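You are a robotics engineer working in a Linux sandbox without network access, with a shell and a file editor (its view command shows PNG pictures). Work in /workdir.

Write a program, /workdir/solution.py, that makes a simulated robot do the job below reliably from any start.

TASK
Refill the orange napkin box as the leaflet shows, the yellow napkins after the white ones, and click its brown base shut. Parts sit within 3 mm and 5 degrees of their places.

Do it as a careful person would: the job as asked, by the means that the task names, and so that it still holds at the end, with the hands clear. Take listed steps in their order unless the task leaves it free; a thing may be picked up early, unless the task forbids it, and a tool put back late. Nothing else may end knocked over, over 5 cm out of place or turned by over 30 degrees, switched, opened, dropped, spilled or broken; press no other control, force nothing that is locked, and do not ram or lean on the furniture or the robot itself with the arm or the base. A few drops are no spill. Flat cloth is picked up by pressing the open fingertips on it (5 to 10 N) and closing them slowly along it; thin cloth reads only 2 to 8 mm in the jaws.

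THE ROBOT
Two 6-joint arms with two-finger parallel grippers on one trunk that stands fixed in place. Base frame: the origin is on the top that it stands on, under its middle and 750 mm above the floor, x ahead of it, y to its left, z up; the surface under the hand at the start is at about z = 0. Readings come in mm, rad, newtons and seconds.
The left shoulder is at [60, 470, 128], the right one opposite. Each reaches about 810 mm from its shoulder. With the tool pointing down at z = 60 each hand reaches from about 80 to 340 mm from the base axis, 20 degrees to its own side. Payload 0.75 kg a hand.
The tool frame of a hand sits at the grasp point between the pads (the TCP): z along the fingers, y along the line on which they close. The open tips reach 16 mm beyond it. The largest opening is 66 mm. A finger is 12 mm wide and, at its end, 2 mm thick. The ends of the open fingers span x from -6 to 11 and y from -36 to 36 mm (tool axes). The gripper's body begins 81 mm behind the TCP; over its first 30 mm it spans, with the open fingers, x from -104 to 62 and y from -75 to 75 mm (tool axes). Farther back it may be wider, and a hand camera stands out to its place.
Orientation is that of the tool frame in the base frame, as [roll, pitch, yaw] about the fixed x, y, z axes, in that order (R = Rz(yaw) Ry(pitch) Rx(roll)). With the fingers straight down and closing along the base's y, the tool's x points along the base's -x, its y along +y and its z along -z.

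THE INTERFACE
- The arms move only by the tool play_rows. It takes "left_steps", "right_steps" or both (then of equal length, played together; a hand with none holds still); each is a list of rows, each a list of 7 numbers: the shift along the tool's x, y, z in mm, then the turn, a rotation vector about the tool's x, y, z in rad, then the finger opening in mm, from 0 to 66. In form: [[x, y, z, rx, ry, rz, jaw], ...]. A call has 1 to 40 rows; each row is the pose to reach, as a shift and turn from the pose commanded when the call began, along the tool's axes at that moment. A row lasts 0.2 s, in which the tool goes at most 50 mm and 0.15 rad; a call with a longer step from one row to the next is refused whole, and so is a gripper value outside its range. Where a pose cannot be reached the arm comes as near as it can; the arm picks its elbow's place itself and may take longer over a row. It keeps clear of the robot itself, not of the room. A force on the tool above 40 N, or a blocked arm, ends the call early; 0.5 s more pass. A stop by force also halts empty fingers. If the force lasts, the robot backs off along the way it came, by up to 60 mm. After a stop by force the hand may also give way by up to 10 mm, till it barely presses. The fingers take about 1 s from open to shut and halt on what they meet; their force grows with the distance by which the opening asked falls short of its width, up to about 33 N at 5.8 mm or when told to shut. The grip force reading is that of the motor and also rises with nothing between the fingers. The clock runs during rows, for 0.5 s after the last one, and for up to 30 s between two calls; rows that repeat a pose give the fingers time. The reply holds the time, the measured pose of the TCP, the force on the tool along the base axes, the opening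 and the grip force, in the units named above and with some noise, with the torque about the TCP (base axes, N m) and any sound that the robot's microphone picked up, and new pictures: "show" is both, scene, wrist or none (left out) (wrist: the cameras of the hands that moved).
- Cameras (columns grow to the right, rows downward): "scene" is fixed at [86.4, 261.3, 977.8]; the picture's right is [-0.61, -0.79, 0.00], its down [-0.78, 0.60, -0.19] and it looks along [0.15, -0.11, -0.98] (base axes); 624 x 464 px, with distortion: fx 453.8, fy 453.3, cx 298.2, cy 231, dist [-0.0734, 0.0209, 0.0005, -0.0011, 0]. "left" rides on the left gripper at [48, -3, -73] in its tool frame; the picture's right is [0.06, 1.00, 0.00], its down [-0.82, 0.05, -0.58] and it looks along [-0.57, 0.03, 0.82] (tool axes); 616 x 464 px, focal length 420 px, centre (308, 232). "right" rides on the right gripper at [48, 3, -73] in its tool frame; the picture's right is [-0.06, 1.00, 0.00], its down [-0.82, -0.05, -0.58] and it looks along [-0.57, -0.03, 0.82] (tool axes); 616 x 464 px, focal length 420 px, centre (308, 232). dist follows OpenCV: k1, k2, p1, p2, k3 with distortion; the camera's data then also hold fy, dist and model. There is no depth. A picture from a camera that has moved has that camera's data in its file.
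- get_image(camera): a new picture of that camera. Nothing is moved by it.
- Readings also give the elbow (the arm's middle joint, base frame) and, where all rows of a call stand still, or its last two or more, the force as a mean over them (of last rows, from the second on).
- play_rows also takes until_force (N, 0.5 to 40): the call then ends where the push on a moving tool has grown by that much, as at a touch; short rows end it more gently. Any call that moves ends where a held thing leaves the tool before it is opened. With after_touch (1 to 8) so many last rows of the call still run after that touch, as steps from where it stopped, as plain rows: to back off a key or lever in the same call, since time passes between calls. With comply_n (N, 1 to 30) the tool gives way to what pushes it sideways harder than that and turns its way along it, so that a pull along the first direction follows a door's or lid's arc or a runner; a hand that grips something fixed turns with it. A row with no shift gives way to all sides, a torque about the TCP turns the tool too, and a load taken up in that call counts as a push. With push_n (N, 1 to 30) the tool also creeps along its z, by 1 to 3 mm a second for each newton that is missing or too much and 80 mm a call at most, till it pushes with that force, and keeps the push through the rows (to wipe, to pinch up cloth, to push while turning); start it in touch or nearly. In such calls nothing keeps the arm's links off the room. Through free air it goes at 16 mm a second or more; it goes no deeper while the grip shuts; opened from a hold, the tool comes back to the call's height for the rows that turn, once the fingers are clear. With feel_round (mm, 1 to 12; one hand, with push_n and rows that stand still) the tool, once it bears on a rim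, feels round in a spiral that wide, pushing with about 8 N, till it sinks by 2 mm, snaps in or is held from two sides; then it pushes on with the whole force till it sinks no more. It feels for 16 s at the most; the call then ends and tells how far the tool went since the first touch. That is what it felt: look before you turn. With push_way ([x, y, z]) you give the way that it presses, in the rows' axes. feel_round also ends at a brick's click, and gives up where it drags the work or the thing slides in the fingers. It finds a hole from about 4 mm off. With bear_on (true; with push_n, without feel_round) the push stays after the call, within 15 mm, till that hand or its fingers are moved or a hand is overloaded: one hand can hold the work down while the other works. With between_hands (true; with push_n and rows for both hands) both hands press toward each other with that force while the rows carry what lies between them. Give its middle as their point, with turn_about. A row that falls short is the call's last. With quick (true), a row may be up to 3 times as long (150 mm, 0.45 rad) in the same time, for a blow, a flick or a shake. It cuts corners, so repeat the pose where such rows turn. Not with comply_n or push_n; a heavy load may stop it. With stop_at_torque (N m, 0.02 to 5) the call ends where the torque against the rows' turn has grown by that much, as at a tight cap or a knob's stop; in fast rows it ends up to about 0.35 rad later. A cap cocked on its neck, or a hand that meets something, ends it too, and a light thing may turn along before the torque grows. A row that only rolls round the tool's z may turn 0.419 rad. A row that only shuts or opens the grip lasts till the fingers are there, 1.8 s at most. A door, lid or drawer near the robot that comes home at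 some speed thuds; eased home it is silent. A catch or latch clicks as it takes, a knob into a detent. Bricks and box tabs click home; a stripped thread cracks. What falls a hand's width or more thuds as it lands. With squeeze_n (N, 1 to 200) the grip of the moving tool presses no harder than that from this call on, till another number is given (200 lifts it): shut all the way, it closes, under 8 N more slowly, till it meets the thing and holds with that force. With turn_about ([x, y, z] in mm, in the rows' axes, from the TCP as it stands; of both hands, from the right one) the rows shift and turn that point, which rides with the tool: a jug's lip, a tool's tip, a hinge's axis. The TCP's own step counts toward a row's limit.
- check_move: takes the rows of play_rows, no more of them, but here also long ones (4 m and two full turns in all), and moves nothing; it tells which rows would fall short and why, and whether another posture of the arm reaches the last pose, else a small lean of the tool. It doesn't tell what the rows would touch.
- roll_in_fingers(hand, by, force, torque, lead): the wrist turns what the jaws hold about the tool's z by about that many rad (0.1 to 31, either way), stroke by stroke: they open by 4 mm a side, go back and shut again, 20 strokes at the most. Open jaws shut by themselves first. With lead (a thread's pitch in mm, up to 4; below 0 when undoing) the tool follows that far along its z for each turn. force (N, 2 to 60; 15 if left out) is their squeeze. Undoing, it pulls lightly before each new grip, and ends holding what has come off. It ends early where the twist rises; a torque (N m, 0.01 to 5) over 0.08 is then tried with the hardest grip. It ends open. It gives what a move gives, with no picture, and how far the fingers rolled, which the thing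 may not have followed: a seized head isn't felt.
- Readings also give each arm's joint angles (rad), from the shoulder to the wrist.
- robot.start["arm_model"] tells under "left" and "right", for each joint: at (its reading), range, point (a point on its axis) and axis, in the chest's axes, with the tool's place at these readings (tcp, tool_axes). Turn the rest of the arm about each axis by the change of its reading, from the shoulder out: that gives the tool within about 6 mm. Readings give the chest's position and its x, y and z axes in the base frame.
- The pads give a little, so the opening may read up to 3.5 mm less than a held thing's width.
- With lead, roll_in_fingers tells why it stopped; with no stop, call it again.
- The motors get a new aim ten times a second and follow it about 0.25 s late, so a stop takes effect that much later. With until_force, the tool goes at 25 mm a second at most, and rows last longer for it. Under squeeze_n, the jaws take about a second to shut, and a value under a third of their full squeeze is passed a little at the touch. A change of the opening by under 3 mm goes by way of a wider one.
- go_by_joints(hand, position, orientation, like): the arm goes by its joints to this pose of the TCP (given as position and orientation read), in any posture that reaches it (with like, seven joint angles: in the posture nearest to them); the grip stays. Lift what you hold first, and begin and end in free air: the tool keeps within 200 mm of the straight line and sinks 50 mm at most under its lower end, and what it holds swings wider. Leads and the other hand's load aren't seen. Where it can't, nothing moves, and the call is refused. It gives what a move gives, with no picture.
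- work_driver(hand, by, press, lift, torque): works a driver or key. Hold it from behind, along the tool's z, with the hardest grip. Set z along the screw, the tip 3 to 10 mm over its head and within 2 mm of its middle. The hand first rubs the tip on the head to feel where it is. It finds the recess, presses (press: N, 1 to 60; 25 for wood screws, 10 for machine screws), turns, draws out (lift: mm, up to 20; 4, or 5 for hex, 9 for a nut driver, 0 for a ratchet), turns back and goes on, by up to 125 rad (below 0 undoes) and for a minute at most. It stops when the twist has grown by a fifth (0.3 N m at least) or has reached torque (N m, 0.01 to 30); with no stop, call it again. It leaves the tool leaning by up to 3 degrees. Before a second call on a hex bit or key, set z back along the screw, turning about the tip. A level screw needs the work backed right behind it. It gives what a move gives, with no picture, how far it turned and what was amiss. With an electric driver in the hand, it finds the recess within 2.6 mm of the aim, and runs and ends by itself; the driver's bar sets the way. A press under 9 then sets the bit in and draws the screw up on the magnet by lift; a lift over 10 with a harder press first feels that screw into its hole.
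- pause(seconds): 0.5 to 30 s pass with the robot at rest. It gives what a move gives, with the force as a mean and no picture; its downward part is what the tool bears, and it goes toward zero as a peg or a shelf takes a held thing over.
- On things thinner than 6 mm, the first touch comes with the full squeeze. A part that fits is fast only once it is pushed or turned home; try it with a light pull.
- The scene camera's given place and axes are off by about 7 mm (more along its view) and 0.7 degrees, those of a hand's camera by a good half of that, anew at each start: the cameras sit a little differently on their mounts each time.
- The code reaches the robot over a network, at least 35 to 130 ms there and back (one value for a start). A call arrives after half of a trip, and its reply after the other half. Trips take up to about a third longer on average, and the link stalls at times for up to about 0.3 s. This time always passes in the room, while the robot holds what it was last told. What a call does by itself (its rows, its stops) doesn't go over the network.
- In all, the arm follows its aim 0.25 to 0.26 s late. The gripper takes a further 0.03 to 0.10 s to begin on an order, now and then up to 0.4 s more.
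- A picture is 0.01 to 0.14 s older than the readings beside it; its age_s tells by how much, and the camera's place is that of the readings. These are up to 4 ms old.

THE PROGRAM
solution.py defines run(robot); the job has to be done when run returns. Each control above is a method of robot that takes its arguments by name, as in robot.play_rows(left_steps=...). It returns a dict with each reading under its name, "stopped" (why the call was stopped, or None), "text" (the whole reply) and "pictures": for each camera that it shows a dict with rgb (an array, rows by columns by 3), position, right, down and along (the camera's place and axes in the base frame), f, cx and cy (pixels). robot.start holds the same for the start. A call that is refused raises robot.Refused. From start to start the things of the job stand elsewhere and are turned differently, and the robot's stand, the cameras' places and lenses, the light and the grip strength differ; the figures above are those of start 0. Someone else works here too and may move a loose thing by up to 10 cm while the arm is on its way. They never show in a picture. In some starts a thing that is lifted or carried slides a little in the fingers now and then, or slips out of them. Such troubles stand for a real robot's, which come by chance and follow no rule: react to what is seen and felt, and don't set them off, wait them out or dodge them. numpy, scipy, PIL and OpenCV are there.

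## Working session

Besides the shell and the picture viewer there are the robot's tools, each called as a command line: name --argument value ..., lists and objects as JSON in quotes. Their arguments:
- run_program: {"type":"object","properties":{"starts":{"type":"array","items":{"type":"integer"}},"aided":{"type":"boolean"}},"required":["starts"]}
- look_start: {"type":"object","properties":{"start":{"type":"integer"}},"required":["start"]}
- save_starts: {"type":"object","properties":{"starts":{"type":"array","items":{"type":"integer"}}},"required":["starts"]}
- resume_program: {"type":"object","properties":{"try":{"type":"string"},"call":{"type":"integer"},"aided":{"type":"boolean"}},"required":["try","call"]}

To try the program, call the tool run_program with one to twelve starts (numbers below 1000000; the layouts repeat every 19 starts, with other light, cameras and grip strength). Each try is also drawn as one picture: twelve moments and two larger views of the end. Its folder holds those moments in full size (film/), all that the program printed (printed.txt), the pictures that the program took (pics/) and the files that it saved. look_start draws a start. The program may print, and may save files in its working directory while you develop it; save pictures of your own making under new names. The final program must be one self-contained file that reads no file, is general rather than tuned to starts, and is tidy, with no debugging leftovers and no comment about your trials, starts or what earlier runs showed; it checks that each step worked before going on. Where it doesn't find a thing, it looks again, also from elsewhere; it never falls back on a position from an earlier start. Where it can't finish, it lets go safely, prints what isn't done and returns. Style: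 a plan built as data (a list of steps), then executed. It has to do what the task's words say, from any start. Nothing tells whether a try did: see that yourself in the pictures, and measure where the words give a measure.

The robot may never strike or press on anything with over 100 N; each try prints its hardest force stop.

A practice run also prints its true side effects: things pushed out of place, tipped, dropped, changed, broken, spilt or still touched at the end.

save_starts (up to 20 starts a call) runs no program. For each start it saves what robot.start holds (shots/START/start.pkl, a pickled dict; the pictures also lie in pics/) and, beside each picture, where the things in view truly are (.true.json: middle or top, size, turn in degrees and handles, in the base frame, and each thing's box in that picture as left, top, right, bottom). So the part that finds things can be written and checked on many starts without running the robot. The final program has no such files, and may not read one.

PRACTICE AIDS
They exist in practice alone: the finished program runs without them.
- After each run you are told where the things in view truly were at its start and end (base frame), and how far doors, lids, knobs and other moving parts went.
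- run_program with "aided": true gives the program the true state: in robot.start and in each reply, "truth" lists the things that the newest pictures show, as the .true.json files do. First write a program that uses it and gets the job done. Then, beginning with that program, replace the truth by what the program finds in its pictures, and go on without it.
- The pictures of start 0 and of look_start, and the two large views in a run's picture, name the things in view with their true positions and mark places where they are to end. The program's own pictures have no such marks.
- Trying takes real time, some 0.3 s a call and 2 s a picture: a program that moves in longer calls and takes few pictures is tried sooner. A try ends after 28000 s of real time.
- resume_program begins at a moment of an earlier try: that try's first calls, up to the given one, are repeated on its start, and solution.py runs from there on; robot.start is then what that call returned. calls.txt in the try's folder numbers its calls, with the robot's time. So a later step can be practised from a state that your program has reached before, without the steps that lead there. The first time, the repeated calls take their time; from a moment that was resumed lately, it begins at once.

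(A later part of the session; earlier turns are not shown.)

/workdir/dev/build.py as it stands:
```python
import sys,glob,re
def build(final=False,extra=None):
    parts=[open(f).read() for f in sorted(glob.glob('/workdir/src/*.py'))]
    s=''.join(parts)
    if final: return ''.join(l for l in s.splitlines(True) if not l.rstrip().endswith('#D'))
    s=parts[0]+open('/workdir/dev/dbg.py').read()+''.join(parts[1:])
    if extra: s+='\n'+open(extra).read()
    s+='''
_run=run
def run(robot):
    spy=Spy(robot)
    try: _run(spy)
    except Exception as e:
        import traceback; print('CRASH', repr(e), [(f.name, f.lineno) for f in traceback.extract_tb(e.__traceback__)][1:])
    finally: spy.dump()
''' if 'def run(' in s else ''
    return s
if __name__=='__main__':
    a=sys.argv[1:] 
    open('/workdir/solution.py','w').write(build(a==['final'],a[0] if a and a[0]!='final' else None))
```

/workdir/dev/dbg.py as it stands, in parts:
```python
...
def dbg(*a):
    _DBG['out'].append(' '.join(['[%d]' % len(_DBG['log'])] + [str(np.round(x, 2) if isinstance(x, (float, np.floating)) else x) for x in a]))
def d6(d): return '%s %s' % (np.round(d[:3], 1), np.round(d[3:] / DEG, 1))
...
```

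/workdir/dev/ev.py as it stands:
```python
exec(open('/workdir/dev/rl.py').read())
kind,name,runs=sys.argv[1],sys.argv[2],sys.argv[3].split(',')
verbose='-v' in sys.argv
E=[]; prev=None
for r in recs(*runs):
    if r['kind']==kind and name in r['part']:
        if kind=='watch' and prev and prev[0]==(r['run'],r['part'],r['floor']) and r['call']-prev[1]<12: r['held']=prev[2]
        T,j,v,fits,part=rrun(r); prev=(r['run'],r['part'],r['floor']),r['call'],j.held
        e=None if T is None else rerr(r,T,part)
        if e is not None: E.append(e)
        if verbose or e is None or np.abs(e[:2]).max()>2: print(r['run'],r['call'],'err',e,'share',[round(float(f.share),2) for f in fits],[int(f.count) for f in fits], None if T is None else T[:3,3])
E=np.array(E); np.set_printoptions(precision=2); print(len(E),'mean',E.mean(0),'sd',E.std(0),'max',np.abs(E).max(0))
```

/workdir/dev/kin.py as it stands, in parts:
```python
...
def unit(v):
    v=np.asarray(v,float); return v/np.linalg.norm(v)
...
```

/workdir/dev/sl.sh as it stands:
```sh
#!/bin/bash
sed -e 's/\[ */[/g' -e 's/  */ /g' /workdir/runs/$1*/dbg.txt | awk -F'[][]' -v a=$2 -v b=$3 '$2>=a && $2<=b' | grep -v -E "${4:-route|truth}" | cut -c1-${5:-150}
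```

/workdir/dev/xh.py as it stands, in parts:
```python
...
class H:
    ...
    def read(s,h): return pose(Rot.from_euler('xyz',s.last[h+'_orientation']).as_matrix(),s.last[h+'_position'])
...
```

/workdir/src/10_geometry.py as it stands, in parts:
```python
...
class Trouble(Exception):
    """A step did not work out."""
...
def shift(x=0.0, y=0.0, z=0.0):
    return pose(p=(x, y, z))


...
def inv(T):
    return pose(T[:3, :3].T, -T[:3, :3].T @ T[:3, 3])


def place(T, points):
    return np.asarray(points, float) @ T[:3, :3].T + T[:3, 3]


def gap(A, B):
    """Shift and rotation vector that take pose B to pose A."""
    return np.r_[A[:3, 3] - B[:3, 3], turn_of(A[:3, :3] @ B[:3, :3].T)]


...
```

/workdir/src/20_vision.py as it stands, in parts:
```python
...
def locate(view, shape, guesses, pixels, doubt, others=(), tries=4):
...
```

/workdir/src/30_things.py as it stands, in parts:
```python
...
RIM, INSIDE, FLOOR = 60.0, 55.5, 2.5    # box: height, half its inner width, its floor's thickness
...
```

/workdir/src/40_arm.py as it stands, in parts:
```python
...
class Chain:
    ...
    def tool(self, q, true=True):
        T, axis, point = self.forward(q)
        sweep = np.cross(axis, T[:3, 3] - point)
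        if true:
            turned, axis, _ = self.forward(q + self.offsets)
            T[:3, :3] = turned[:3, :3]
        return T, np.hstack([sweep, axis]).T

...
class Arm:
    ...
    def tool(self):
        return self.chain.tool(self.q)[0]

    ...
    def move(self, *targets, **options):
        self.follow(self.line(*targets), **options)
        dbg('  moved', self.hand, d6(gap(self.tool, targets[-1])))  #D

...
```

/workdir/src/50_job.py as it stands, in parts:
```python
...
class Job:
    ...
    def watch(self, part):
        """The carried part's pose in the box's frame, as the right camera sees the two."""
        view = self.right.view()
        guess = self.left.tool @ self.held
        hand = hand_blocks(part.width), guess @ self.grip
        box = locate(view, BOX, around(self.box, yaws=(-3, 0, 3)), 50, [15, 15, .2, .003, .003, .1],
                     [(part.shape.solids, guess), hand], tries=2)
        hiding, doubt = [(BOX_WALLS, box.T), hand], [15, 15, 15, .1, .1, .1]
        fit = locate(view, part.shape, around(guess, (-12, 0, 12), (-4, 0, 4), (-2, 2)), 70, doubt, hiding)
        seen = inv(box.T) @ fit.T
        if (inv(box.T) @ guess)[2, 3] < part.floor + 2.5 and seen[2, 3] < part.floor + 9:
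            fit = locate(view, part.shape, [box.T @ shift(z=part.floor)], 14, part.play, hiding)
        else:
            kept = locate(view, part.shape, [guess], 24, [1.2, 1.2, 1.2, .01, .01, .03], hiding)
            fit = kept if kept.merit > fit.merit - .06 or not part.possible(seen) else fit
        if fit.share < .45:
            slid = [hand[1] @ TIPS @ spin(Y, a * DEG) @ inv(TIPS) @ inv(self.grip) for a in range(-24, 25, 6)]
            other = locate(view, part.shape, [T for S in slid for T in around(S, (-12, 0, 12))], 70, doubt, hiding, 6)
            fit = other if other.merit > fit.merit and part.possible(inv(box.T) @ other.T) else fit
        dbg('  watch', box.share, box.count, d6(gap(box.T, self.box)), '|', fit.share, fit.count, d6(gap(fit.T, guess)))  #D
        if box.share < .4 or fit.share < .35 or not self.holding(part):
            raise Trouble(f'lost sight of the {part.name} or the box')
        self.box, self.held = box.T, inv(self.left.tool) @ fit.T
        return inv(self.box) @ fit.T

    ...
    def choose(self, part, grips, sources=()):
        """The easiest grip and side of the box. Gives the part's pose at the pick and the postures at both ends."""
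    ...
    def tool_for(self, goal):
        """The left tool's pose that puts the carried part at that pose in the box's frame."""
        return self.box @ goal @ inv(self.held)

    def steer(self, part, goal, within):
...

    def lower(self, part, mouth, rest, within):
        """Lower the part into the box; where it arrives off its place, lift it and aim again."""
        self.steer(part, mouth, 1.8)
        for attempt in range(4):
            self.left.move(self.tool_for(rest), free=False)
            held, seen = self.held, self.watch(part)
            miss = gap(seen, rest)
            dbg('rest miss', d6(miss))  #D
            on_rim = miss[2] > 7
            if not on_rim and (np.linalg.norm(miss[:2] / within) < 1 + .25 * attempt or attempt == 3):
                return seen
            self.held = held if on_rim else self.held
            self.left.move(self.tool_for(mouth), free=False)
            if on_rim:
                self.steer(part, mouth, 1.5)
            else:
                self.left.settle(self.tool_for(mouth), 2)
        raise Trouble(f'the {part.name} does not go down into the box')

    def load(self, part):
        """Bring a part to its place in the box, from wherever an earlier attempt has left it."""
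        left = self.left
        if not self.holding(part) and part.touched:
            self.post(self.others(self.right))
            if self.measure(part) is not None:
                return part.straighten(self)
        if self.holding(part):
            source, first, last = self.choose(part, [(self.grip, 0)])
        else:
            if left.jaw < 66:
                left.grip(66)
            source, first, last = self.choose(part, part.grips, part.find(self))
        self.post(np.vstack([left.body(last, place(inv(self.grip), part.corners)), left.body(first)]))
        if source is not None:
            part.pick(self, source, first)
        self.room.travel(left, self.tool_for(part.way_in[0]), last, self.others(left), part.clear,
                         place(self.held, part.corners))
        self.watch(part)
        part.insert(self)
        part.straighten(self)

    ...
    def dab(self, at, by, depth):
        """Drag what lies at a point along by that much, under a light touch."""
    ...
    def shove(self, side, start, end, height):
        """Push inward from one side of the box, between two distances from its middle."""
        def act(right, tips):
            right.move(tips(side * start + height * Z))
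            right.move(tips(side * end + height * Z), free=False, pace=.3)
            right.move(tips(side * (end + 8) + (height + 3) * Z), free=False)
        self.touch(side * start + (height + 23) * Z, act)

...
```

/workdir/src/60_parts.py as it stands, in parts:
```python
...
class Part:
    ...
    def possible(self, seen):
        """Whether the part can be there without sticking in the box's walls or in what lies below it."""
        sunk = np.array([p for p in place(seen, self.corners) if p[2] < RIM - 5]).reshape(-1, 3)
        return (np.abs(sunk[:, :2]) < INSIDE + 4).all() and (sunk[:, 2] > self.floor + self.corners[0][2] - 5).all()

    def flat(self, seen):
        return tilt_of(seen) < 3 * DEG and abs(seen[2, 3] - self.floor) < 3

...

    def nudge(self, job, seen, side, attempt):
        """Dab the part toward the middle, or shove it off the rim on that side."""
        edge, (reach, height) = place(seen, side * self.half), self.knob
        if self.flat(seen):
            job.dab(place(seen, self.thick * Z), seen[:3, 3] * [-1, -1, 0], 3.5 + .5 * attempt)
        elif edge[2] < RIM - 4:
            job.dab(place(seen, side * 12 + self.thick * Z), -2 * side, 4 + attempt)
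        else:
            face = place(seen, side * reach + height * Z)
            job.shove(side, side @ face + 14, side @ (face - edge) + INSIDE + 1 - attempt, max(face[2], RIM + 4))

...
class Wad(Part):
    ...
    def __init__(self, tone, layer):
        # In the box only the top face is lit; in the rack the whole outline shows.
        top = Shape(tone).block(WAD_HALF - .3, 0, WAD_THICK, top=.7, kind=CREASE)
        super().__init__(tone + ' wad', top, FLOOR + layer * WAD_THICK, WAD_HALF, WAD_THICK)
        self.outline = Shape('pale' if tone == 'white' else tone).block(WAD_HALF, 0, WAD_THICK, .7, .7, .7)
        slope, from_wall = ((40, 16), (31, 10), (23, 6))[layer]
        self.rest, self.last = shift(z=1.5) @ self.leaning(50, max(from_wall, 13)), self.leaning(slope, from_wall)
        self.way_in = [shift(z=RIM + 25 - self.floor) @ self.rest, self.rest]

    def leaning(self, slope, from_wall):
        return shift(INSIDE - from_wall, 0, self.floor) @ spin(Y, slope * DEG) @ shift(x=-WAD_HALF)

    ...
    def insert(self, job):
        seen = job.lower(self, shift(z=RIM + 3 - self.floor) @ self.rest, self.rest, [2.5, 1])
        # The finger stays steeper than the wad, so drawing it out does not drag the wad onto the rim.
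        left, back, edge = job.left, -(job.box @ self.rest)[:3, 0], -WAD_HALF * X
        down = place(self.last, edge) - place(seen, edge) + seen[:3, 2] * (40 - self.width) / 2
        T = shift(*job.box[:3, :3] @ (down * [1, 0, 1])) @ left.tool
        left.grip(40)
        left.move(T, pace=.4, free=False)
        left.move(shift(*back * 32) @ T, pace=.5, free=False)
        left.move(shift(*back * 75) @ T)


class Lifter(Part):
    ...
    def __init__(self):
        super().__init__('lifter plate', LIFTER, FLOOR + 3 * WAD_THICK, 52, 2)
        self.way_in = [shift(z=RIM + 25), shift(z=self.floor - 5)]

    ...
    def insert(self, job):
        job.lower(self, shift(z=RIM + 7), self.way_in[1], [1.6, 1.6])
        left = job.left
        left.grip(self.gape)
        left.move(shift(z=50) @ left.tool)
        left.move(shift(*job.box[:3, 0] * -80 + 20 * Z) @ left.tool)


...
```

```bash
cd /workdir && cat > dev/trace.py <<'E'
import sys,glob,pickle,re,numpy as np
for d in [d for p in sys.argv[1:] for d in sorted(glob.glob('/workdir/runs/'+p+'*'))]:
    start,log=pickle.load(open(d+'/log.pkl','rb')); last={}; print(d)
    ev={}
    for l in open(d+'/dbg.txt'):
        m=re.match(r'\[(\d+)\] +(STEP|dab|MEASURE|rest miss|hook|press)(.*)',l)
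        if m: ev.setdefault(int(m[1]),[]).append(m[2]+re.sub(r' +',' ',re.sub(r'\[ +','[',m[3])).split('box moved')[0][:44] if m[2] in('MEASURE','dab','rest miss') else m[2])
    side=0
    sides={int(m[1]):float(m[2]) for m in re.finditer(r'\[(\d+)\] choose.*side (\S+)',open(d+'/dbg.txt').read())}
    for i,(n,k,r) in enumerate(log):
        side=sides.get(i+1,side)
        T=r.get('truth') or []; now={}
        b=[t for t in T if t['name']=='orange napkin box']
        if b:
            b=b[0]
            for t in T:
                if 'centre' in t and any(n in t['name'] for n in ('wad','lifter')):
                    e=np.subtract(t['centre'],b['centre'])+[0,0,30]
                    if np.hypot(*e[:2])<8 and e[2]<53 and min(t['tilt'],180-t['tilt'])<4:
                        key=t['name'][0]+(str(int(e[2]>17)) if 'white' in t['name'] else '')
                        now[key]=(int(e[0]),int(e[1]))
        ch={k:v for k,v in now.items() if last.get(k)!=v}; last.update(now)
        if ch or any(e[0] in 'Md' for e in ev.get(i+1,[])): print(i+1,[x[0] for x in k if 'steps' in x] or n[:3],'box',b and b['centre'][:2],'side %d'%side,ch,ev.get(i+1,''))
E
python3 dev/trace.py 016_start8 016_start11 | cut -c1-170
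```

```text
/workdir/runs/016_start8
34 ['l'] box [227.0, -100.0] side -94 {'w0': (0, 2)} 
36 get box [227.0, -100.0] side -94 {} ['MEASURE 0.71 0.94 54.47 [-1.7 0.2 -0.1] [-0.1 -0.1 ', 'STEP']
62 ['l'] box [227.0, -100.0] side -94 {'w1': (1, 1)} 
64 get box [227.0, -100.0] side -94 {} ['MEASURE 0.72 1.0 64.0 [-3. 0.7 0.1] [-0. 0.2 -0.8] ']
70 ['r'] box [228.0, -100.0] side -94 {'w1': (1, 2)} ['dab [3. -0.7 0. ] [-1.1 -2.1 -3.5] [1.4, 0.3, 6']
71 ['r'] box [228.0, -99.0] side -94 {'w1': (0, 0), 'w0': (-1, 1)} 
74 get box [228.0, -99.0] side -94 {} ['MEASURE 0.74 1.0 63.0 [-2.6 0.3 0.1] [0.1 0.2 -0.9]']
77 ['r'] box [228.0, -99.0] side -94 {'w1': (0, 1), 'w0': (0, 2)} ['dab [2.6 -0.3 0. ] [-1.2 -2.4 -4. ] [0.8, 2.6, ']
78 ['r'] box [228.0, -99.0] side -94 {'w1': (1, 0), 'w0': (0, 1)} 
81 get box [228.0, -99.0] side -94 {} ['MEASURE 0.72 1.0 62.0 [-1.5 1. 0.1] [0.1 0.2 -0.8] ', 'STEP']
102 ['l'] box [229.0, -100.0] side -94 {'w1': (0, -1), 'w0': (-1, 0)} 
107 ['l'] box [229.0, -101.0] side -94 {'w1': (0, 0), 'w0': (-1, 1)} 
111 ['l'] box [229.0, -101.0] side -94 {'y': (1, 0)} 
113 get box [229.0, -101.0] side -94 {} ['MEASURE 0.87 1.0 72.0 [0.9 1.6 -0.1] [-0. -0.1 0.2]', 'STEP']
140 ['l'] box [229.0, -102.0] side -95 {'w1': (1, 0), 'w0': (0, 1), 'y': (2, -1), 'l': (3, -4)} 
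144 ['l'] box [229.0, -102.0] side -95 {'w1': (1, -1), 'l': (-1, -2)} 
146 ['l'] box [229.0, -102.0] side -95 {'y': (2, -2)} 
148 ['l'] box [229.0, -102.0] side -95 {'l': (0, -1)} 
150 ['l'] box [229.0, -102.0] side -95 {'w1': (1, 0), 'y': (2, -1)} 
152 ['l'] box [229.0, -102.0] side -95 {'w1': (1, -1), 'y': (2, -2), 'l': (-1, -1)} 
155 ['l'] box [229.0, -102.0] side -95 {'l': (-1, 0)} 
157 get box [229.0, -102.0] side -95 {} ['MEASURE 0.8 0.82 101.36 [0.8 -0.9 -0.2] [0.2 0.1 0.', 'STEP']
181 ['l'] box [230.0, -102.0] side -95 {'w0': (-1, 1)} 
183 ['l'] box [231.0, -102.0] side -95 {'w1': (0, -1), 'w0': (-1, 0), 'y': (2, -3), 'l': (-1, -1)} 
185 ['l'] box [231.0, -103.0] side -95 {'w1': (1, -2)} 
192 get box [231.0, -103.0] side -95 {} ['MEASURE 1.0 0.91 158.38 [-0.5 -0. 1.2] [-0.4 -1.1 0', 'STEP']
198 ['r'] box [232.0, -102.0] side -95 {'w1': (0, -1), 'y': (2, -2)} 
200 ['r'] box [232.0, -102.0] side -95 {'y': (2, -3)} ['press']
203 get box [232.0, -102.0] side -95 {} ['MEASURE 1.0 0.95 142.7 [-0.2 0. 0.1] [-0.4 -0.9 0.2', 'STEP']
/workdir/runs/016_start11
39 ['l'] box [175.0, -115.0] side -84 {'w0': (0, 2)} 
41 get box [175.0, -115.0] side -84 {} ['MEASURE 0.87 1.0 58.0 [-2. 0.8 -0. ] [-0.1 -0. -0.1']
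47 ['r'] box [175.0, -114.0] side -84 {'w0': (1, 2)} ['dab [2. -0.8 0. ] [-1. -2.5 -3.5] [0.3, -2.0, 8']
48 ['r'] box [175.0, -114.0] side -84 {'w0': (0, 1)} 
51 get box [175.0, -114.0] side -84 {} ['MEASURE 0.87 1.0 56.0 [-1.2 0.3 -0. ] [-0.1 -0. -0.', 'STEP']
80 ['l'] box [175.0, -115.0] side -84 {'w1': (0, 1)} 
82 get box [175.0, -115.0] side -84 {} ['MEASURE 0.81 1.0 64.0 [-0.2 -0. -0. ] [-0. -0.1 -0.', 'STEP']
104 ['l'] box [175.0, -115.0] side -84 {'w1': (0, 0)} 
108 ['l'] box [175.0, -115.0] side -84 {'y': (0, 0)} 
110 get box [175.0, -115.0] side -84 {} ['MEASURE 0.97 1.0 70.0 [0.3 0.4 -0. ] [-0.1 -0.1 -0.', 'STEP']
133 ['l'] box [175.0, -115.0] side -84 {'l': (0, -2)} 
144 ['l'] box [177.0, -117.0] side -84 {'y': (0, -1), 'l': (0, -3)} 
148 ['l'] box [177.0, -117.0] side -84 {'w1': (0, -1), 'y': (0, -2), 'l': (1, -1)} 
150 ['l'] box [177.0, -117.0] side -84 {'y': (1, -2)} 
153 get box [177.0, -117.0] side -84 {} ['MEASURE 0.95 0.85 120.84 [1.8 0.9 -0.1] [-0.1 -0. -', 'STEP']
178 ['l'] box [177.0, -117.0] side -86 {'y': (0, -3), 'l': (1, -2)} 
180 ['l'] box [177.0, -118.0] side -86 {'y': (0, -2), 'l': (1, -1)} 
187 get box [177.0, -118.0] side -86 {} ['MEASURE 0.68 0.9 161.71 [0.5 0. 4.9] [-0.4 -4.3 0.5']
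194 ['r'] box [176.0, -116.0] side -86 {'y': (1, -3), 'l': (1, -2)} 
198 get box [176.0, -116.0] side -86 {} ['MEASURE 1.0 0.92 139.0 [-0.4 -0.2 1.3] [-0.1 -0.2 0', 'STEP']
201 ['r'] box [176.0, -115.0] side -86 {'w0': (1, 1), 'l': (2, -2)} 
202 ['r'] box [177.0, -115.0] side -86 {'w0': (0, 1), 'y': (0, -2), 'l': (1, -1)} ['press']
203 ['r'] box [176.0, -115.0] side -86 {'y': (1, -3), 'l': (1, -2)} ['press']
206 get box [176.0, -116.0] side -86 {} ['MEASURE 1.0 0.88 157.79 [-0.6 -0.1 -0.1] [-0.1 -0.5', 'STEP']
```

```bash
cd /workdir && python3 dev/trace.py 016_start0 016_start3 | cut -c1-150 | awk '$1<160 || /runs/'; for r in 0 3 4 8 9 11; do grep -E "STEP|MEASURE" runs/016_start$r/dbg.txt | grep -A1 STEP | grep MEASURE | head -4 | sed -e 's/\[ */[/g' -e 's/  */ /g' | awk '{printf "%s %s %s | ", $6,$7,$11}'; echo; done; dev/sl.sh 016_start9 139 160
```

```text
/workdir/runs/016_start0
38 ['l'] box [305.0, -72.0] side -120 {'w0': (1, 1)} 
40 get box [305.0, -72.0] side -120 {} ['MEASURE 0.86 1.0 57.0 [-1.2 0.5 -0.1] [-0.1 -0.1 0.', 'STEP']
68 ['l'] box [305.0, -72.0] side -120 {'w1': (2, 1)} 
70 get box [305.0, -72.0] side -120 {} ['MEASURE 0.78 1.0 64.0 [-1.5 1.1 -0. ] [-0. -0.1 -0.', 'STEP']
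104 ['l'] box [305.0, -72.0] side -30 {'y': (-2, 3)} 
106 get box [305.0, -72.0] side -30 {} ['MEASURE 0.94 0.96 69.0 [-2.1 0.9 0. ] [-0.1 -0.1 0.']
112 ['r'] box [305.0, -72.0] side -30 {'w1': (2, 2)} ['dab [2.1 -0.9 0. ] [-0.4 -1.3 -3.5] [2.5, 3.0, ']
113 ['r'] box [305.0, -72.0] side -30 {'w1': (2, 1), 'y': (-1, 2)} 
116 get box [305.0, -72.0] side -30 {} ['MEASURE 0.93 0.99 71.0 [-1.1 0.7 -0. ] [-0.2 -0.1 0', 'STEP']
139 ['l'] box [305.0, -72.0] side -30 {'w1': (3, 0), 'w0': (2, 0), 'y': (-1, 1), 'l': (3, -2)} 
143 ['l'] box [305.0, -72.0] side -30 {'y': (0, 0), 'l': (0, -2)} 
147 ['l'] box [305.0, -72.0] side -30 {'l': (0, 0)} 
149 ['l'] box [305.0, -72.0] side -30 {'y': (1, 0), 'l': (1, -1)} 
152 get box [305.0, -72.0] side -30 {} ['MEASURE 0.95 0.88 127.29 [0.1 -0.3 -0.2] [0.2 0. -0', 'STEP']
/workdir/runs/016_start3
34 ['l'] box [221.0, -128.0] side -60 {'w0': (-3, 0)} 
36 get box [221.0, -128.0] side -60 {} ['MEASURE 0.81 0.99 57.38 [-1.5 -1.6 -0. ] [0.1 -0. -']
43 ['r'] box [221.0, -127.0] side -60 {'w0': (-2, 0)} ['dab [1.5 1.6 0. ] [-1. -2.2 -3.5] [0.6, 2.0, 8.']
44 ['r'] box [221.0, -128.0] side -60 {'w0': (-2, 1)} 
47 get box [221.0, -128.0] side -60 {} ['MEASURE 0.76 0.99 57.36 [-0.9 -1.7 0. ] [0.1 0. -0.', 'STEP']
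72 ['l'] box [221.0, -128.0] side -60 {'w1': (1, 4)} 
74 get box [221.0, -128.0] side -60 {} ['MEASURE 0.75 1.0 66.0 [-2.1 1.6 0. ] [-0. -0. -0.3]']
80 ['r'] box [222.0, -127.0] side -60 {'w1': (0, 4)} ['dab [2.1 -1.6 0. ] [-0.9 -2.1 -3.5] [-0.3, -0.3']
81 ['r'] box [222.0, -127.0] side -60 {'w0': (-3, -1), 'w1': (0, 1)} 
84 get box [222.0, -127.0] side -60 {} ['MEASURE 0.75 1.0 64.0 [-0.9 0.6 0.1] [-0. -0. -0.4]', 'STEP']
110 ['l'] box [222.0, -127.0] side -60 {'y': (0, -1)} 
112 get box [222.0, -127.0] side -60 {} ['MEASURE 0.87 1.0 71.0 [1.3 -0.4 0.1] [-0.1 -0.1 -0.', 'STEP']
135 ['l'] box [222.0, -127.0] side -61 {'w0': (-2, -2), 'y': (0, -2), 'l': (1, -3)} 
140 ['l'] box [222.0, -127.0] side -61 {'y': (1, -2), 'l': (0, -2)} 
144 ['l'] box [222.0, -127.0] side -61 {'l': (-1, -2)} 
146 ['l'] box [222.0, -127.0] side -61 {'l': (-1, -1)} 
149 get box [222.0, -127.0] side -61 {} ['MEASURE 0.88 0.84 121.12 [-0.6 -1.3 -1.2] [-0. 0.1 ', 'STEP']
[-1.2 0.5 0.9] | [-1.5 1.1 -0.1 | [-2.1 0.9 -0.1 | [0.1 -0.3 -0.8] | 
[-1.5 -1.6 -0. | [-2.1 1.6 -0. | [1.3 -0.4 -0.4] | [-0.6 -1.3 90.3] | 
[-2.6 1.2 0.1] | [-1.6 1.1 -0. | [-0.9 1.8 -0.1 | [0.9 0. 0.8] | 
[-1.7 0.2 0.2] | [-3. 0.7 -0.8] | [0.9 1.6 0.2] | [0.8 -0.9 0.7] | 
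[-1.6 0.1 -0. | [-2.2 1.4 -0.1 | [-0.4 -1.3 -0.1 | [-0.5 3.2 -0.3] | 
[-2. 0.8 -0. | [-0.2 -0. -0.1 | [0.3 0.4 -0.1 | [1.8 0.9 -0.1] | 
[139] watch 0.96 141.58 [-0. -0. -0.1] [0. -0. -0.] | 0.82 99.0 [0.1 -0.1 0.2] [0. 0.1 0.1]
[139] steer miss [-1.4 0.1 2.2] [0.2 -0.2 0.2]
[140] moved left [0.1 -0.8 4.2] [-0.2 0. 0.2]
[141] watch 0.88 162.64 [-0. -0. -0.1] [-0. 0.1 0. ] | 0.77 46.35 [-1.2 -0.6 0.7] [-0. 0.4 -0.5]
[141] rest miss [1.3 1.3 5. ] [0.1 -0.4 -0.4]
[142] moved left [-0.4 -1.8 -1.1] [0.1 -0.1 -0.1]
[143] settled left [-1. -0.7 -1.4] [-0.1 -0. -0. ]
[144] moved left [1.2 -3.1 14.8] [-1.4 -0.4 -0.3]
[145] watch 0.83 153.0 [1.4 -0.6 -0.1] [-0. 0. -2.1] | 0.74 79.02 [-1.2 -2. 2.8] [-3.6 -0.5 -6.1]
[145] rest miss [1.9 4.9 17.8] [5.1 -0.1 -4.3]
[146] moved left [-0.4 0.7 1. ] [-0. -0. -0.]
[147] settled left [1.7 0.4 1.5] [0.3 0. 0.1]
[148] watch 0.9 132.74 [0.7 0.2 -0.1] [-0. -0.1 -0.9] | 0.74 95.52 [-0.8 -1.9 1.9] [-4. 0.4 -5.5]
[148] steer miss [0. 1.7 3.5] [3.6 -1. -4.6]
[149] settled left [-1.9 -0.5 3. ] [-0.2 -0. 0. ]
[150] watch 0.96 139.53 [0. 0. -0.1] [0. -0. -0.] | 0.8 94.49 [-0. 0.7 0.5] [0. 0.1 -0.2]
[150] steer miss [1.9 -0.4 3.6] [0.2 -0.1 -0.2]
[151] settled left [-0.2 -0.5 -2.9] [0.1 -0.1 -0.1]
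[152] watch 0.96 138.62 [0. 0. -0.] [-0. 0. 0.] | 0.86 101.2 [0.3 0.2 -0.5] [-0.2 0. -0.7]
[152] steer miss [-0. 0.3 -3.4] [0.1 0.1 -0.8]
[153] settled left [-1.2 0.3 -1.7] [0.1 0.1 -0.1]
[154] watch 0.96 139.77 [-0. -0. -0.] [0. 0. -0.] | 0.83 98.27 [0. 0.1 -0.2] [0.1 -0.1 0.1]
[154] steer miss [1.1 -0.6 -1.9] [-0.1 -0. 0. ]
[155] moved left [-0.3 -0.3 5. ] [-0.7 -0.1 -0.1]
[156] watch 0.88 161.46 [-0. 0. -0.] [-0. 0.1 0. ] | 0.78 43.8 [-0.4 0.5 -0.1] [0.6 0.4 -0. ]
[156] rest miss [0.7 0. 5. ] [0. -0.2 -0.1]
[158] moved left [-0.2 0.3 -2.2] [-0. 0. -0.1]
[158] TROUBLE the left arm cannot reach [297. -35. 133.]
[159] swing right [88. -19. 122. -14. 62. 41.] [1.4 -1.8 0.3 -3.4 -2.4 0.8] 288.4
[160] swing left [65. 45. 45. 21. 96. -93.] [0.3 1. -2.9 -2. 2.6 0.9] 289.3
```

```bash
cd /workdir && cat > dev/land.py <<'E'
import sys,glob,re,numpy as np
np.set_printoptions(precision=2,suppress=True,linewidth=200)
def nums(s): return [float(x) for x in re.findall(r'-?\d+\.?\d*',s)]
D={}
for d in [d for p in sys.argv[1:] if p!='-v' for d in sorted(glob.glob('/workdir/runs/'+p+'*'))]:
    step=None
    for l in open(d+'/dbg.txt'):
        l=l.split(']',1)[1]
        if 'STEP' in l: step=l[6:].strip(); rest=None; 
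        if 'choose' in l: side=nums(l)[-1]
        if 'rest miss' in l: rest=nums(l)
        if 'MEASURE' in l and rest:
            m=nums(l)[3:9]; D.setdefault(step,[]).append(rest+m[:2]+[side])
            if '-v' in sys.argv: print(d[-10:],step[8:20],rest,m[:3],side)
            rest=None
for k,v in D.items():
    v=np.array(v); e=np.hypot(v[:,6],v[:,7]); print(k[8:22],len(v),'mean',v[:,6:8].mean(0),'sd',v[:,6:8].std(0),'>2.1:',(e>2.1).sum(),'max %.1f'%e.max(),'corr x',np.corrcoef(v.T)[6,:6],'y',np.corrcoef(v.T)[7,:6])
E
python3 dev/land.py 015 016 -v | sort -k2,3 | cut -c1-230
```

```text
015_start3 first white  [1.4, -0.1, 2.4, 0.0, -0.1, 0.1] [-0.8, -0.4, 0.0] -60.65
015_start6 first white  [-0.6, -0.4, -0.5, -0.0, 0.1, 0.1] [-1.3, 0.5, -0.1] -55.09
015_start8 first white  [0.3, 1.9, -3.7, 0.2, -0.0, -1.3] [-2.3, 1.9, -0.0] -94.74
015_start9 first white  [-0.2, -0.5, -0.2, 0.1, 0.2, -0.4] [-2.7, 0.2, 0.0] -169.42
016_start0 first white  [-0.2, 0.1, 0.7, -0.2, -0.1, 0.2] [-1.2, 0.5, -0.1] -120.02
016_start3 first white  [1.0, -0.9, 2.2, -0.3, -0.0, 0.1] [-1.5, -1.6, -0.0] -60.57
016_start4 first white  [0.7, 0.4, 0.2, 0.2, -0.1, -0.1] [-2.6, 1.2, -0.1] -74.16
016_start8 first white  [-0.6, -0.5, -0.4, -0.1, 0.2, -0.3] [-1.7, 0.2, -0.1] -94.63
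016_start9 first white  [-0.6, -0.1, -0.6, 0.2, 0.1, -0.0] [-1.6, 0.1, 0.0] -169.52
16_start11 first white  [-0.0, 0.5, -0.0, 0.2, 0.1, -0.1] [-2.0, 0.8, -0.0] -84.15
015_start6 lifter plate [0.8, -0.5, 1.5, 0.3, -0.0, 0.0] [2.0, -0.6, -0.1] -55.68
016_start0 lifter plate [1.5, 1.2, 4.9, 0.1, -0.6, -1.4] [0.1, -0.3, -0.2] -30.2
016_start3 lifter plate [1.6, -0.7, 4.9, 0.1, -0.2, -0.4] [-0.6, -1.3, -1.2] -61.07
016_start4 lifter plate [1.1, 0.4, 4.9, 0.0, -0.1, 0.3] [0.9, 0.0, -0.2] -74.9
016_start8 lifter plate [1.7, 0.4, 5.0, 0.3, 0.2, 0.3] [0.8, -0.9, -0.2] -95.17
16_start11 lifter plate [2.1, 0.9, 4.9, 0.0, -0.4, -0.2] [1.8, 0.9, -0.1] -84.37
lifter plate o 6 mean [ 0.83 -0.37] sd [0.9 0.7] >2.1: 0 max 2.1 corr x [-0.18  0.11 -0.57  0.18  0.23  0.45] y [ 0.33  0.67  0.14 -0.6  -0.46 -0.01]
015_start3 second white [0.5, -0.2, 1.8, 0.2, -0.2, 0.3] [-0.4, -0.1, 0.1] -61.83
015_start6 second white [-0.8, 0.4, -1.2, 0.2, 0.2, 0.1] [-2.4, 0.9, -0.0] -55.22
015_start8 second white [0.0, 0.5, 0.2, -0.1, -0.1, 0.1] [-2.0, 0.8, -0.1] -93.64
015_start9 second white [-0.7, 0.3, -1.8, -0.2, -0.0, -0.1] [-2.8, 1.0, -0.0] -169.29
016_start0 second white [-0.4, 0.7, -0.4, -0.2, -0.0, -0.0] [-1.5, 1.1, -0.0] -120.16
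016_start3 second white [1.2, 0.5, 0.5, 0.1, -0.1, 0.1] [-2.1, 1.6, 0.0] -60.7
016_start4 second white [-1.0, 0.6, 0.8, 0.0, -0.3, 0.4] [-1.6, 1.1, 0.0] -74.49
016_start8 second white [0.7, 0.8, 0.4, 0.2, -0.1, -0.3] [-3.0, 0.7, 0.1] -94.11
016_start9 second white [-1.2, 1.0, 1.5, 0.0, -0.1, -0.1] [-2.2, 1.4, 0.0] -169.66
16_start11 second white [1.8, -0.3, -1.6, 0.2, -0.0, 0.6] [-0.2, -0.0, -0.0] -84.66
yellow wad in  10 mean [0.02 0.14] sd [1.17 1.11] >2.1: 2 max 2.3 corr x [-0.05 -0.41  0.1  -0.55 -0.19  0.01] y [ 0.63  0.79 -0.12  0.41 -0.17  0.31]
second white w 10 mean [-1.82  0.85] sd [0.88 0.52] >2.1: 6 max 3.1 corr x [ 0.44 -0.73  0.12  0.28 -0.24  0.85] y [-0.48  0.8   0.09 -0.47  0.02 -0.5 ]
first white wa 10 mean [-1.77  0.34] sd [0.59 0.89] >2.1: 5 max 3.0 corr x [ 0.13 -0.35  0.52 -0.57 -0.31  0.58] y [-0.3   0.83 -0.8   0.7  -0.05 -0.62]
015_start3 yellow wad i [-0.4, 0.3, 0.2, -0.1, 0.0, 0.3] [0.5, -1.0, 4.2] -62.0
015_start6 yellow wad i [-0.4, -0.9, 0.4, -0.1, -0.0, -0.2] [1.6, -1.4, -0.1] -55.6
015_start8 yellow wad i [0.2, -0.6, -1.0, -0.3, 0.0, -0.3] [0.6, -0.2, -0.2] -94.06
015_start9 yellow wad i [-0.2, 0.3, -0.5, -0.0, -0.0, 0.1] [-1.6, 1.0, 0.0] -169.39
016_start0 yellow wad i [0.5, 0.1, 0.2, 0.1, 0.0, 0.1] [-2.1, 0.9, 0.0] -30.16
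016_start3 yellow wad i [-0.2, -0.6, -0.2, -0.4, 0.1, 0.3] [1.3, -0.4, 0.1] -60.99
016_start4 yellow wad i [-0.0, 1.2, 0.0, 0.2, 0.2, 0.0] [-0.9, 1.8, -0.0] -74.64
016_start8 yellow wad i [1.5, 1.1, 0.4, 0.1, -0.3, 0.4] [0.9, 1.6, -0.1] -94.42
016_start9 yellow wad i [-0.3, -0.2, 0.6, 0.2, 0.1, -0.1] [-0.4, -1.3, 0.0] -169.55
16_start11 yellow wad i [-0.2, 0.0, 1.0, 0.1, 0.2, -0.1] [0.3, 0.4, -0.0] -84.14
```

```bash
cd /workdir && python3 - <<'E'
p='src/50_job.py'; s=open(p).read()
old=s[s.index("        seen = inv(box.T) @ fit.T\n        if (inv(box.T) @ guess)"):s.index("        if fit.share < .45:\n            slid")]
new='''        # Down in the box too little shows to tell the depth, so there the arm's reading gives the height.
        seen, sunk = inv(box.T) @ fit.T, (inv(box.T) @ guess)[2, 3] < RIM - 8
        kept = locate(view, part.shape, [guess], 24, [1.2, 1.2, .1 if sunk else 1.2, .01, .01, .03], hiding)
        if kept.merit > fit.merit - .06 or not part.possible(seen) or (sunk and fit.T[2, 3] < guess[2, 3] + 6):
            fit = kept
'''
s=s.replace(old,new)
old=s[s.index("    def lower(self"):s.index("    def load(self")]
new='''    def lower(self, part, mouth, rest, within):
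        """Lower the part into the box; where it arrives off its place, lift it and aim again."""
        self.steer(part, mouth, 1.8)
        for attempt in range(6):
            self.left.move(self.tool_for(rest), free=False, pace=.5)
            held, seen = self.held, self.watch(part)
            miss = gap(seen, rest)
            dbg('rest miss', d6(miss))  #D
            if miss[2] > 8:
                self.held = held
                self.left.move(self.tool_for(mouth), free=False)
                self.steer(part, mouth, 1.5)
            elif np.linalg.norm(miss[:2] / within) < 1 + .25 * attempt or attempt == 5:
                return seen
            else:
                self.left.move(self.tool_for(shift(z=10) @ rest), free=False, pace=.5)
        raise Trouble(f'the {part.name} does not go down into the box')

'''
s=s.replace(old,new)
open(p,'w').write(s)
p='src/60_parts.py'; s=open(p).read()
s=s.replace("((40, 16), (31, 10), (23, 6))[layer]","((40, 12), (31, 8), (23, 6))[layer]")
s=s.replace("self.leaning(50, max(from_wall, 13))","self.leaning(50, 13)")
s=s.replace("return shift(INSIDE - from_wall, 0, self.floor) @ spin","return shift(INSIDE - from_wall, -.35, self.floor) @ spin")
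s=s.replace("self.rest, [2.5, 1])","self.rest, [2, .7])")
s=s.replace("shift(z=self.floor - 5)]","shift(z=self.floor + 1)]")
s=s.replace("self.way_in[1], [1.6, 1.6])","self.way_in[1], [1.3, 1.3])")
s=s.replace("""        left.move(shift(z=50) @ left.tool)
        left.move(shift(*job.box[:3, 0] * -80 + 20 * Z) @ left.tool)
""","""        T, homeward = left.tool, unit((left.chain.point[0] - left.tool[:3, 3]) * [1, 1, 0])
        left.move(shift(z=30) @ T, pace=.6)
        left.move(shift(*homeward * 80 + 65 * Z) @ T)

    def centre(self, job, seen, attempt):
        \"\"\"Push the ring from within: a dab would drag the wads along.\"\"\"
        off = seen[:3, 3] * [1, 1, 0]
        job.shove(unit(off), np.linalg.norm(off), -12 - .6 * attempt, self.floor + 8)
""")
s=s.replace('''    def nudge(self, job, seen, side, attempt):
        """Dab the part toward the middle, or shove it off the rim on that side."""
        edge, (reach, height) = place(seen, side * self.half), self.knob
        if self.flat(seen):
            job.dab(place(seen, self.thick * Z), seen[:3, 3] * [-1, -1, 0], 3.5 + .5 * attempt)
''','''    def centre(self, job, seen, attempt):
        job.dab(place(seen, self.thick * Z), seen[:3, 3] * [-1, -1, 0], 3.5 + .5 * attempt)

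    def nudge(self, job, seen, side, attempt):
        """Bring the part toward the middle, or shove it off the rim on that side."""
        edge, (reach, height) = place(seen, side * self.half), self.knob
        if self.flat(seen):
            self.centre(job, seen, attempt)
''')
open(p,'w').write(s)
E
python3 dev/build.py && python3 -c "import solution"; python3 dev/ev.py watch lifter 013,014,015 -v | awk '{z=$NF+0; if (z<55 || /mean/) print}' | cut -c1-120
```

```text
013_start1 138 err [ 0.7  0.4  0.1 -0.7] share [0.76, 0.88, 0.86] [108, 99, 96] [ 0.4 -2.7 66. ]
013_start1 146 err [ 1.9 -3.7  2.4  0. ] share [0.78, 0.85, 0.79] [139, 41, 40] [ 2.2 -4.7 48.2]
013_start1 156 err [ 1.3 -3.9  2.7 -0.3] share [0.76, 0.78, 0.71] [136, 39, 37] [ 2.5 -4.7 47.6]
013_start2 178 err [-0.8  0.5 -0.9  0.2] share [1.0, 0.87, 0.57] [116, 122, 82] [-11.7  -7.8  86. ]
013_start2 210 err [-0.1  0.5 -0.3 -0.6] share [0.9, 0.8, 0.81] [175, 72, 73] [-0.2  0.5 44.5]
014_start10 145 err [ 0.   0.8  0.3 -0.6] share [0.86, 0.69, 0.68] [166, 63, 62] [ 2.3  0.7 45.1]
015_start6 149 err [-1.7 -0.2 -0.7 -0.7] share [0.94, 0.85, 0.84] [177, 85, 84] [ 0.6 -0.5 46.1]
015_start8 154 err [ 0.3 -1.6 -0.5  0.3] share [0.85, 0.93, 0.93] [154, 50, 50] [ 2.3 -0.3 46.4]
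015_start8 166 err [-1.2 -2.8 -1.7  1.3] share [0.9, 0.87, 0.82] [159, 32, 43] [ 0.6 -2.7 42.2]
015_start8 200 err [-0.9 -0.4 -1.   0.1] share [0.81, 0.93, 0.78] [146, 50, 42] [ 1.2 -1.1 48.8]
015_start9 147 err [2.  0.8 0.7 0.3] share [0.96, 0.74, 0.72] [178, 41, 42] [ 1.   1.  45.6]
015_start9 158 err [ 1.4  0.7  1.4 -0.6] share [0.92, 0.91, 0.76] [171, 54, 45] [-0.8  0.1 47.3]
015_start9 190 err [-1.5  0.1 -1.  -0.6] share [0.91, 0.79, 0.51] [175, 50, 47] [-0.6 -0.  43.8]
015_start9 197 err [ 0.6 -0.9  0.2  0.2] share [0.68, 0.76, 0.73] [97, 99, 95] [15.1 -6.2 81. ]
015_start9 199 err [-0.4  0.3 -0.8 -0.6] share [0.93, 0.88, 0.89] [135, 105, 107] [-3.2  1.7 64. ]
015_start9 203 err [-0.8  0.6 -1.2  0.2] share [0.88, 0.79, 0.53] [169, 50, 48] [ 1.1  0.3 45.6]
015_start9 236 err [-1.2  0.1 -0.7 -0.7] share [0.91, 0.86, 0.55] [175, 55, 52] [-1.3  0.  45.1]
015_start9 254 err [-1.6 -0.1 -1.6  0.3] share [0.89, 0.65, 0.64] [173, 54, 60] [ 1.5  0.4 48.2]
72 mean [-0.23  0.16 -0.15 -0.07] sd [1.37 1.3  1.23 0.6 ] max [3.12 3.9  2.75 1.31]
```

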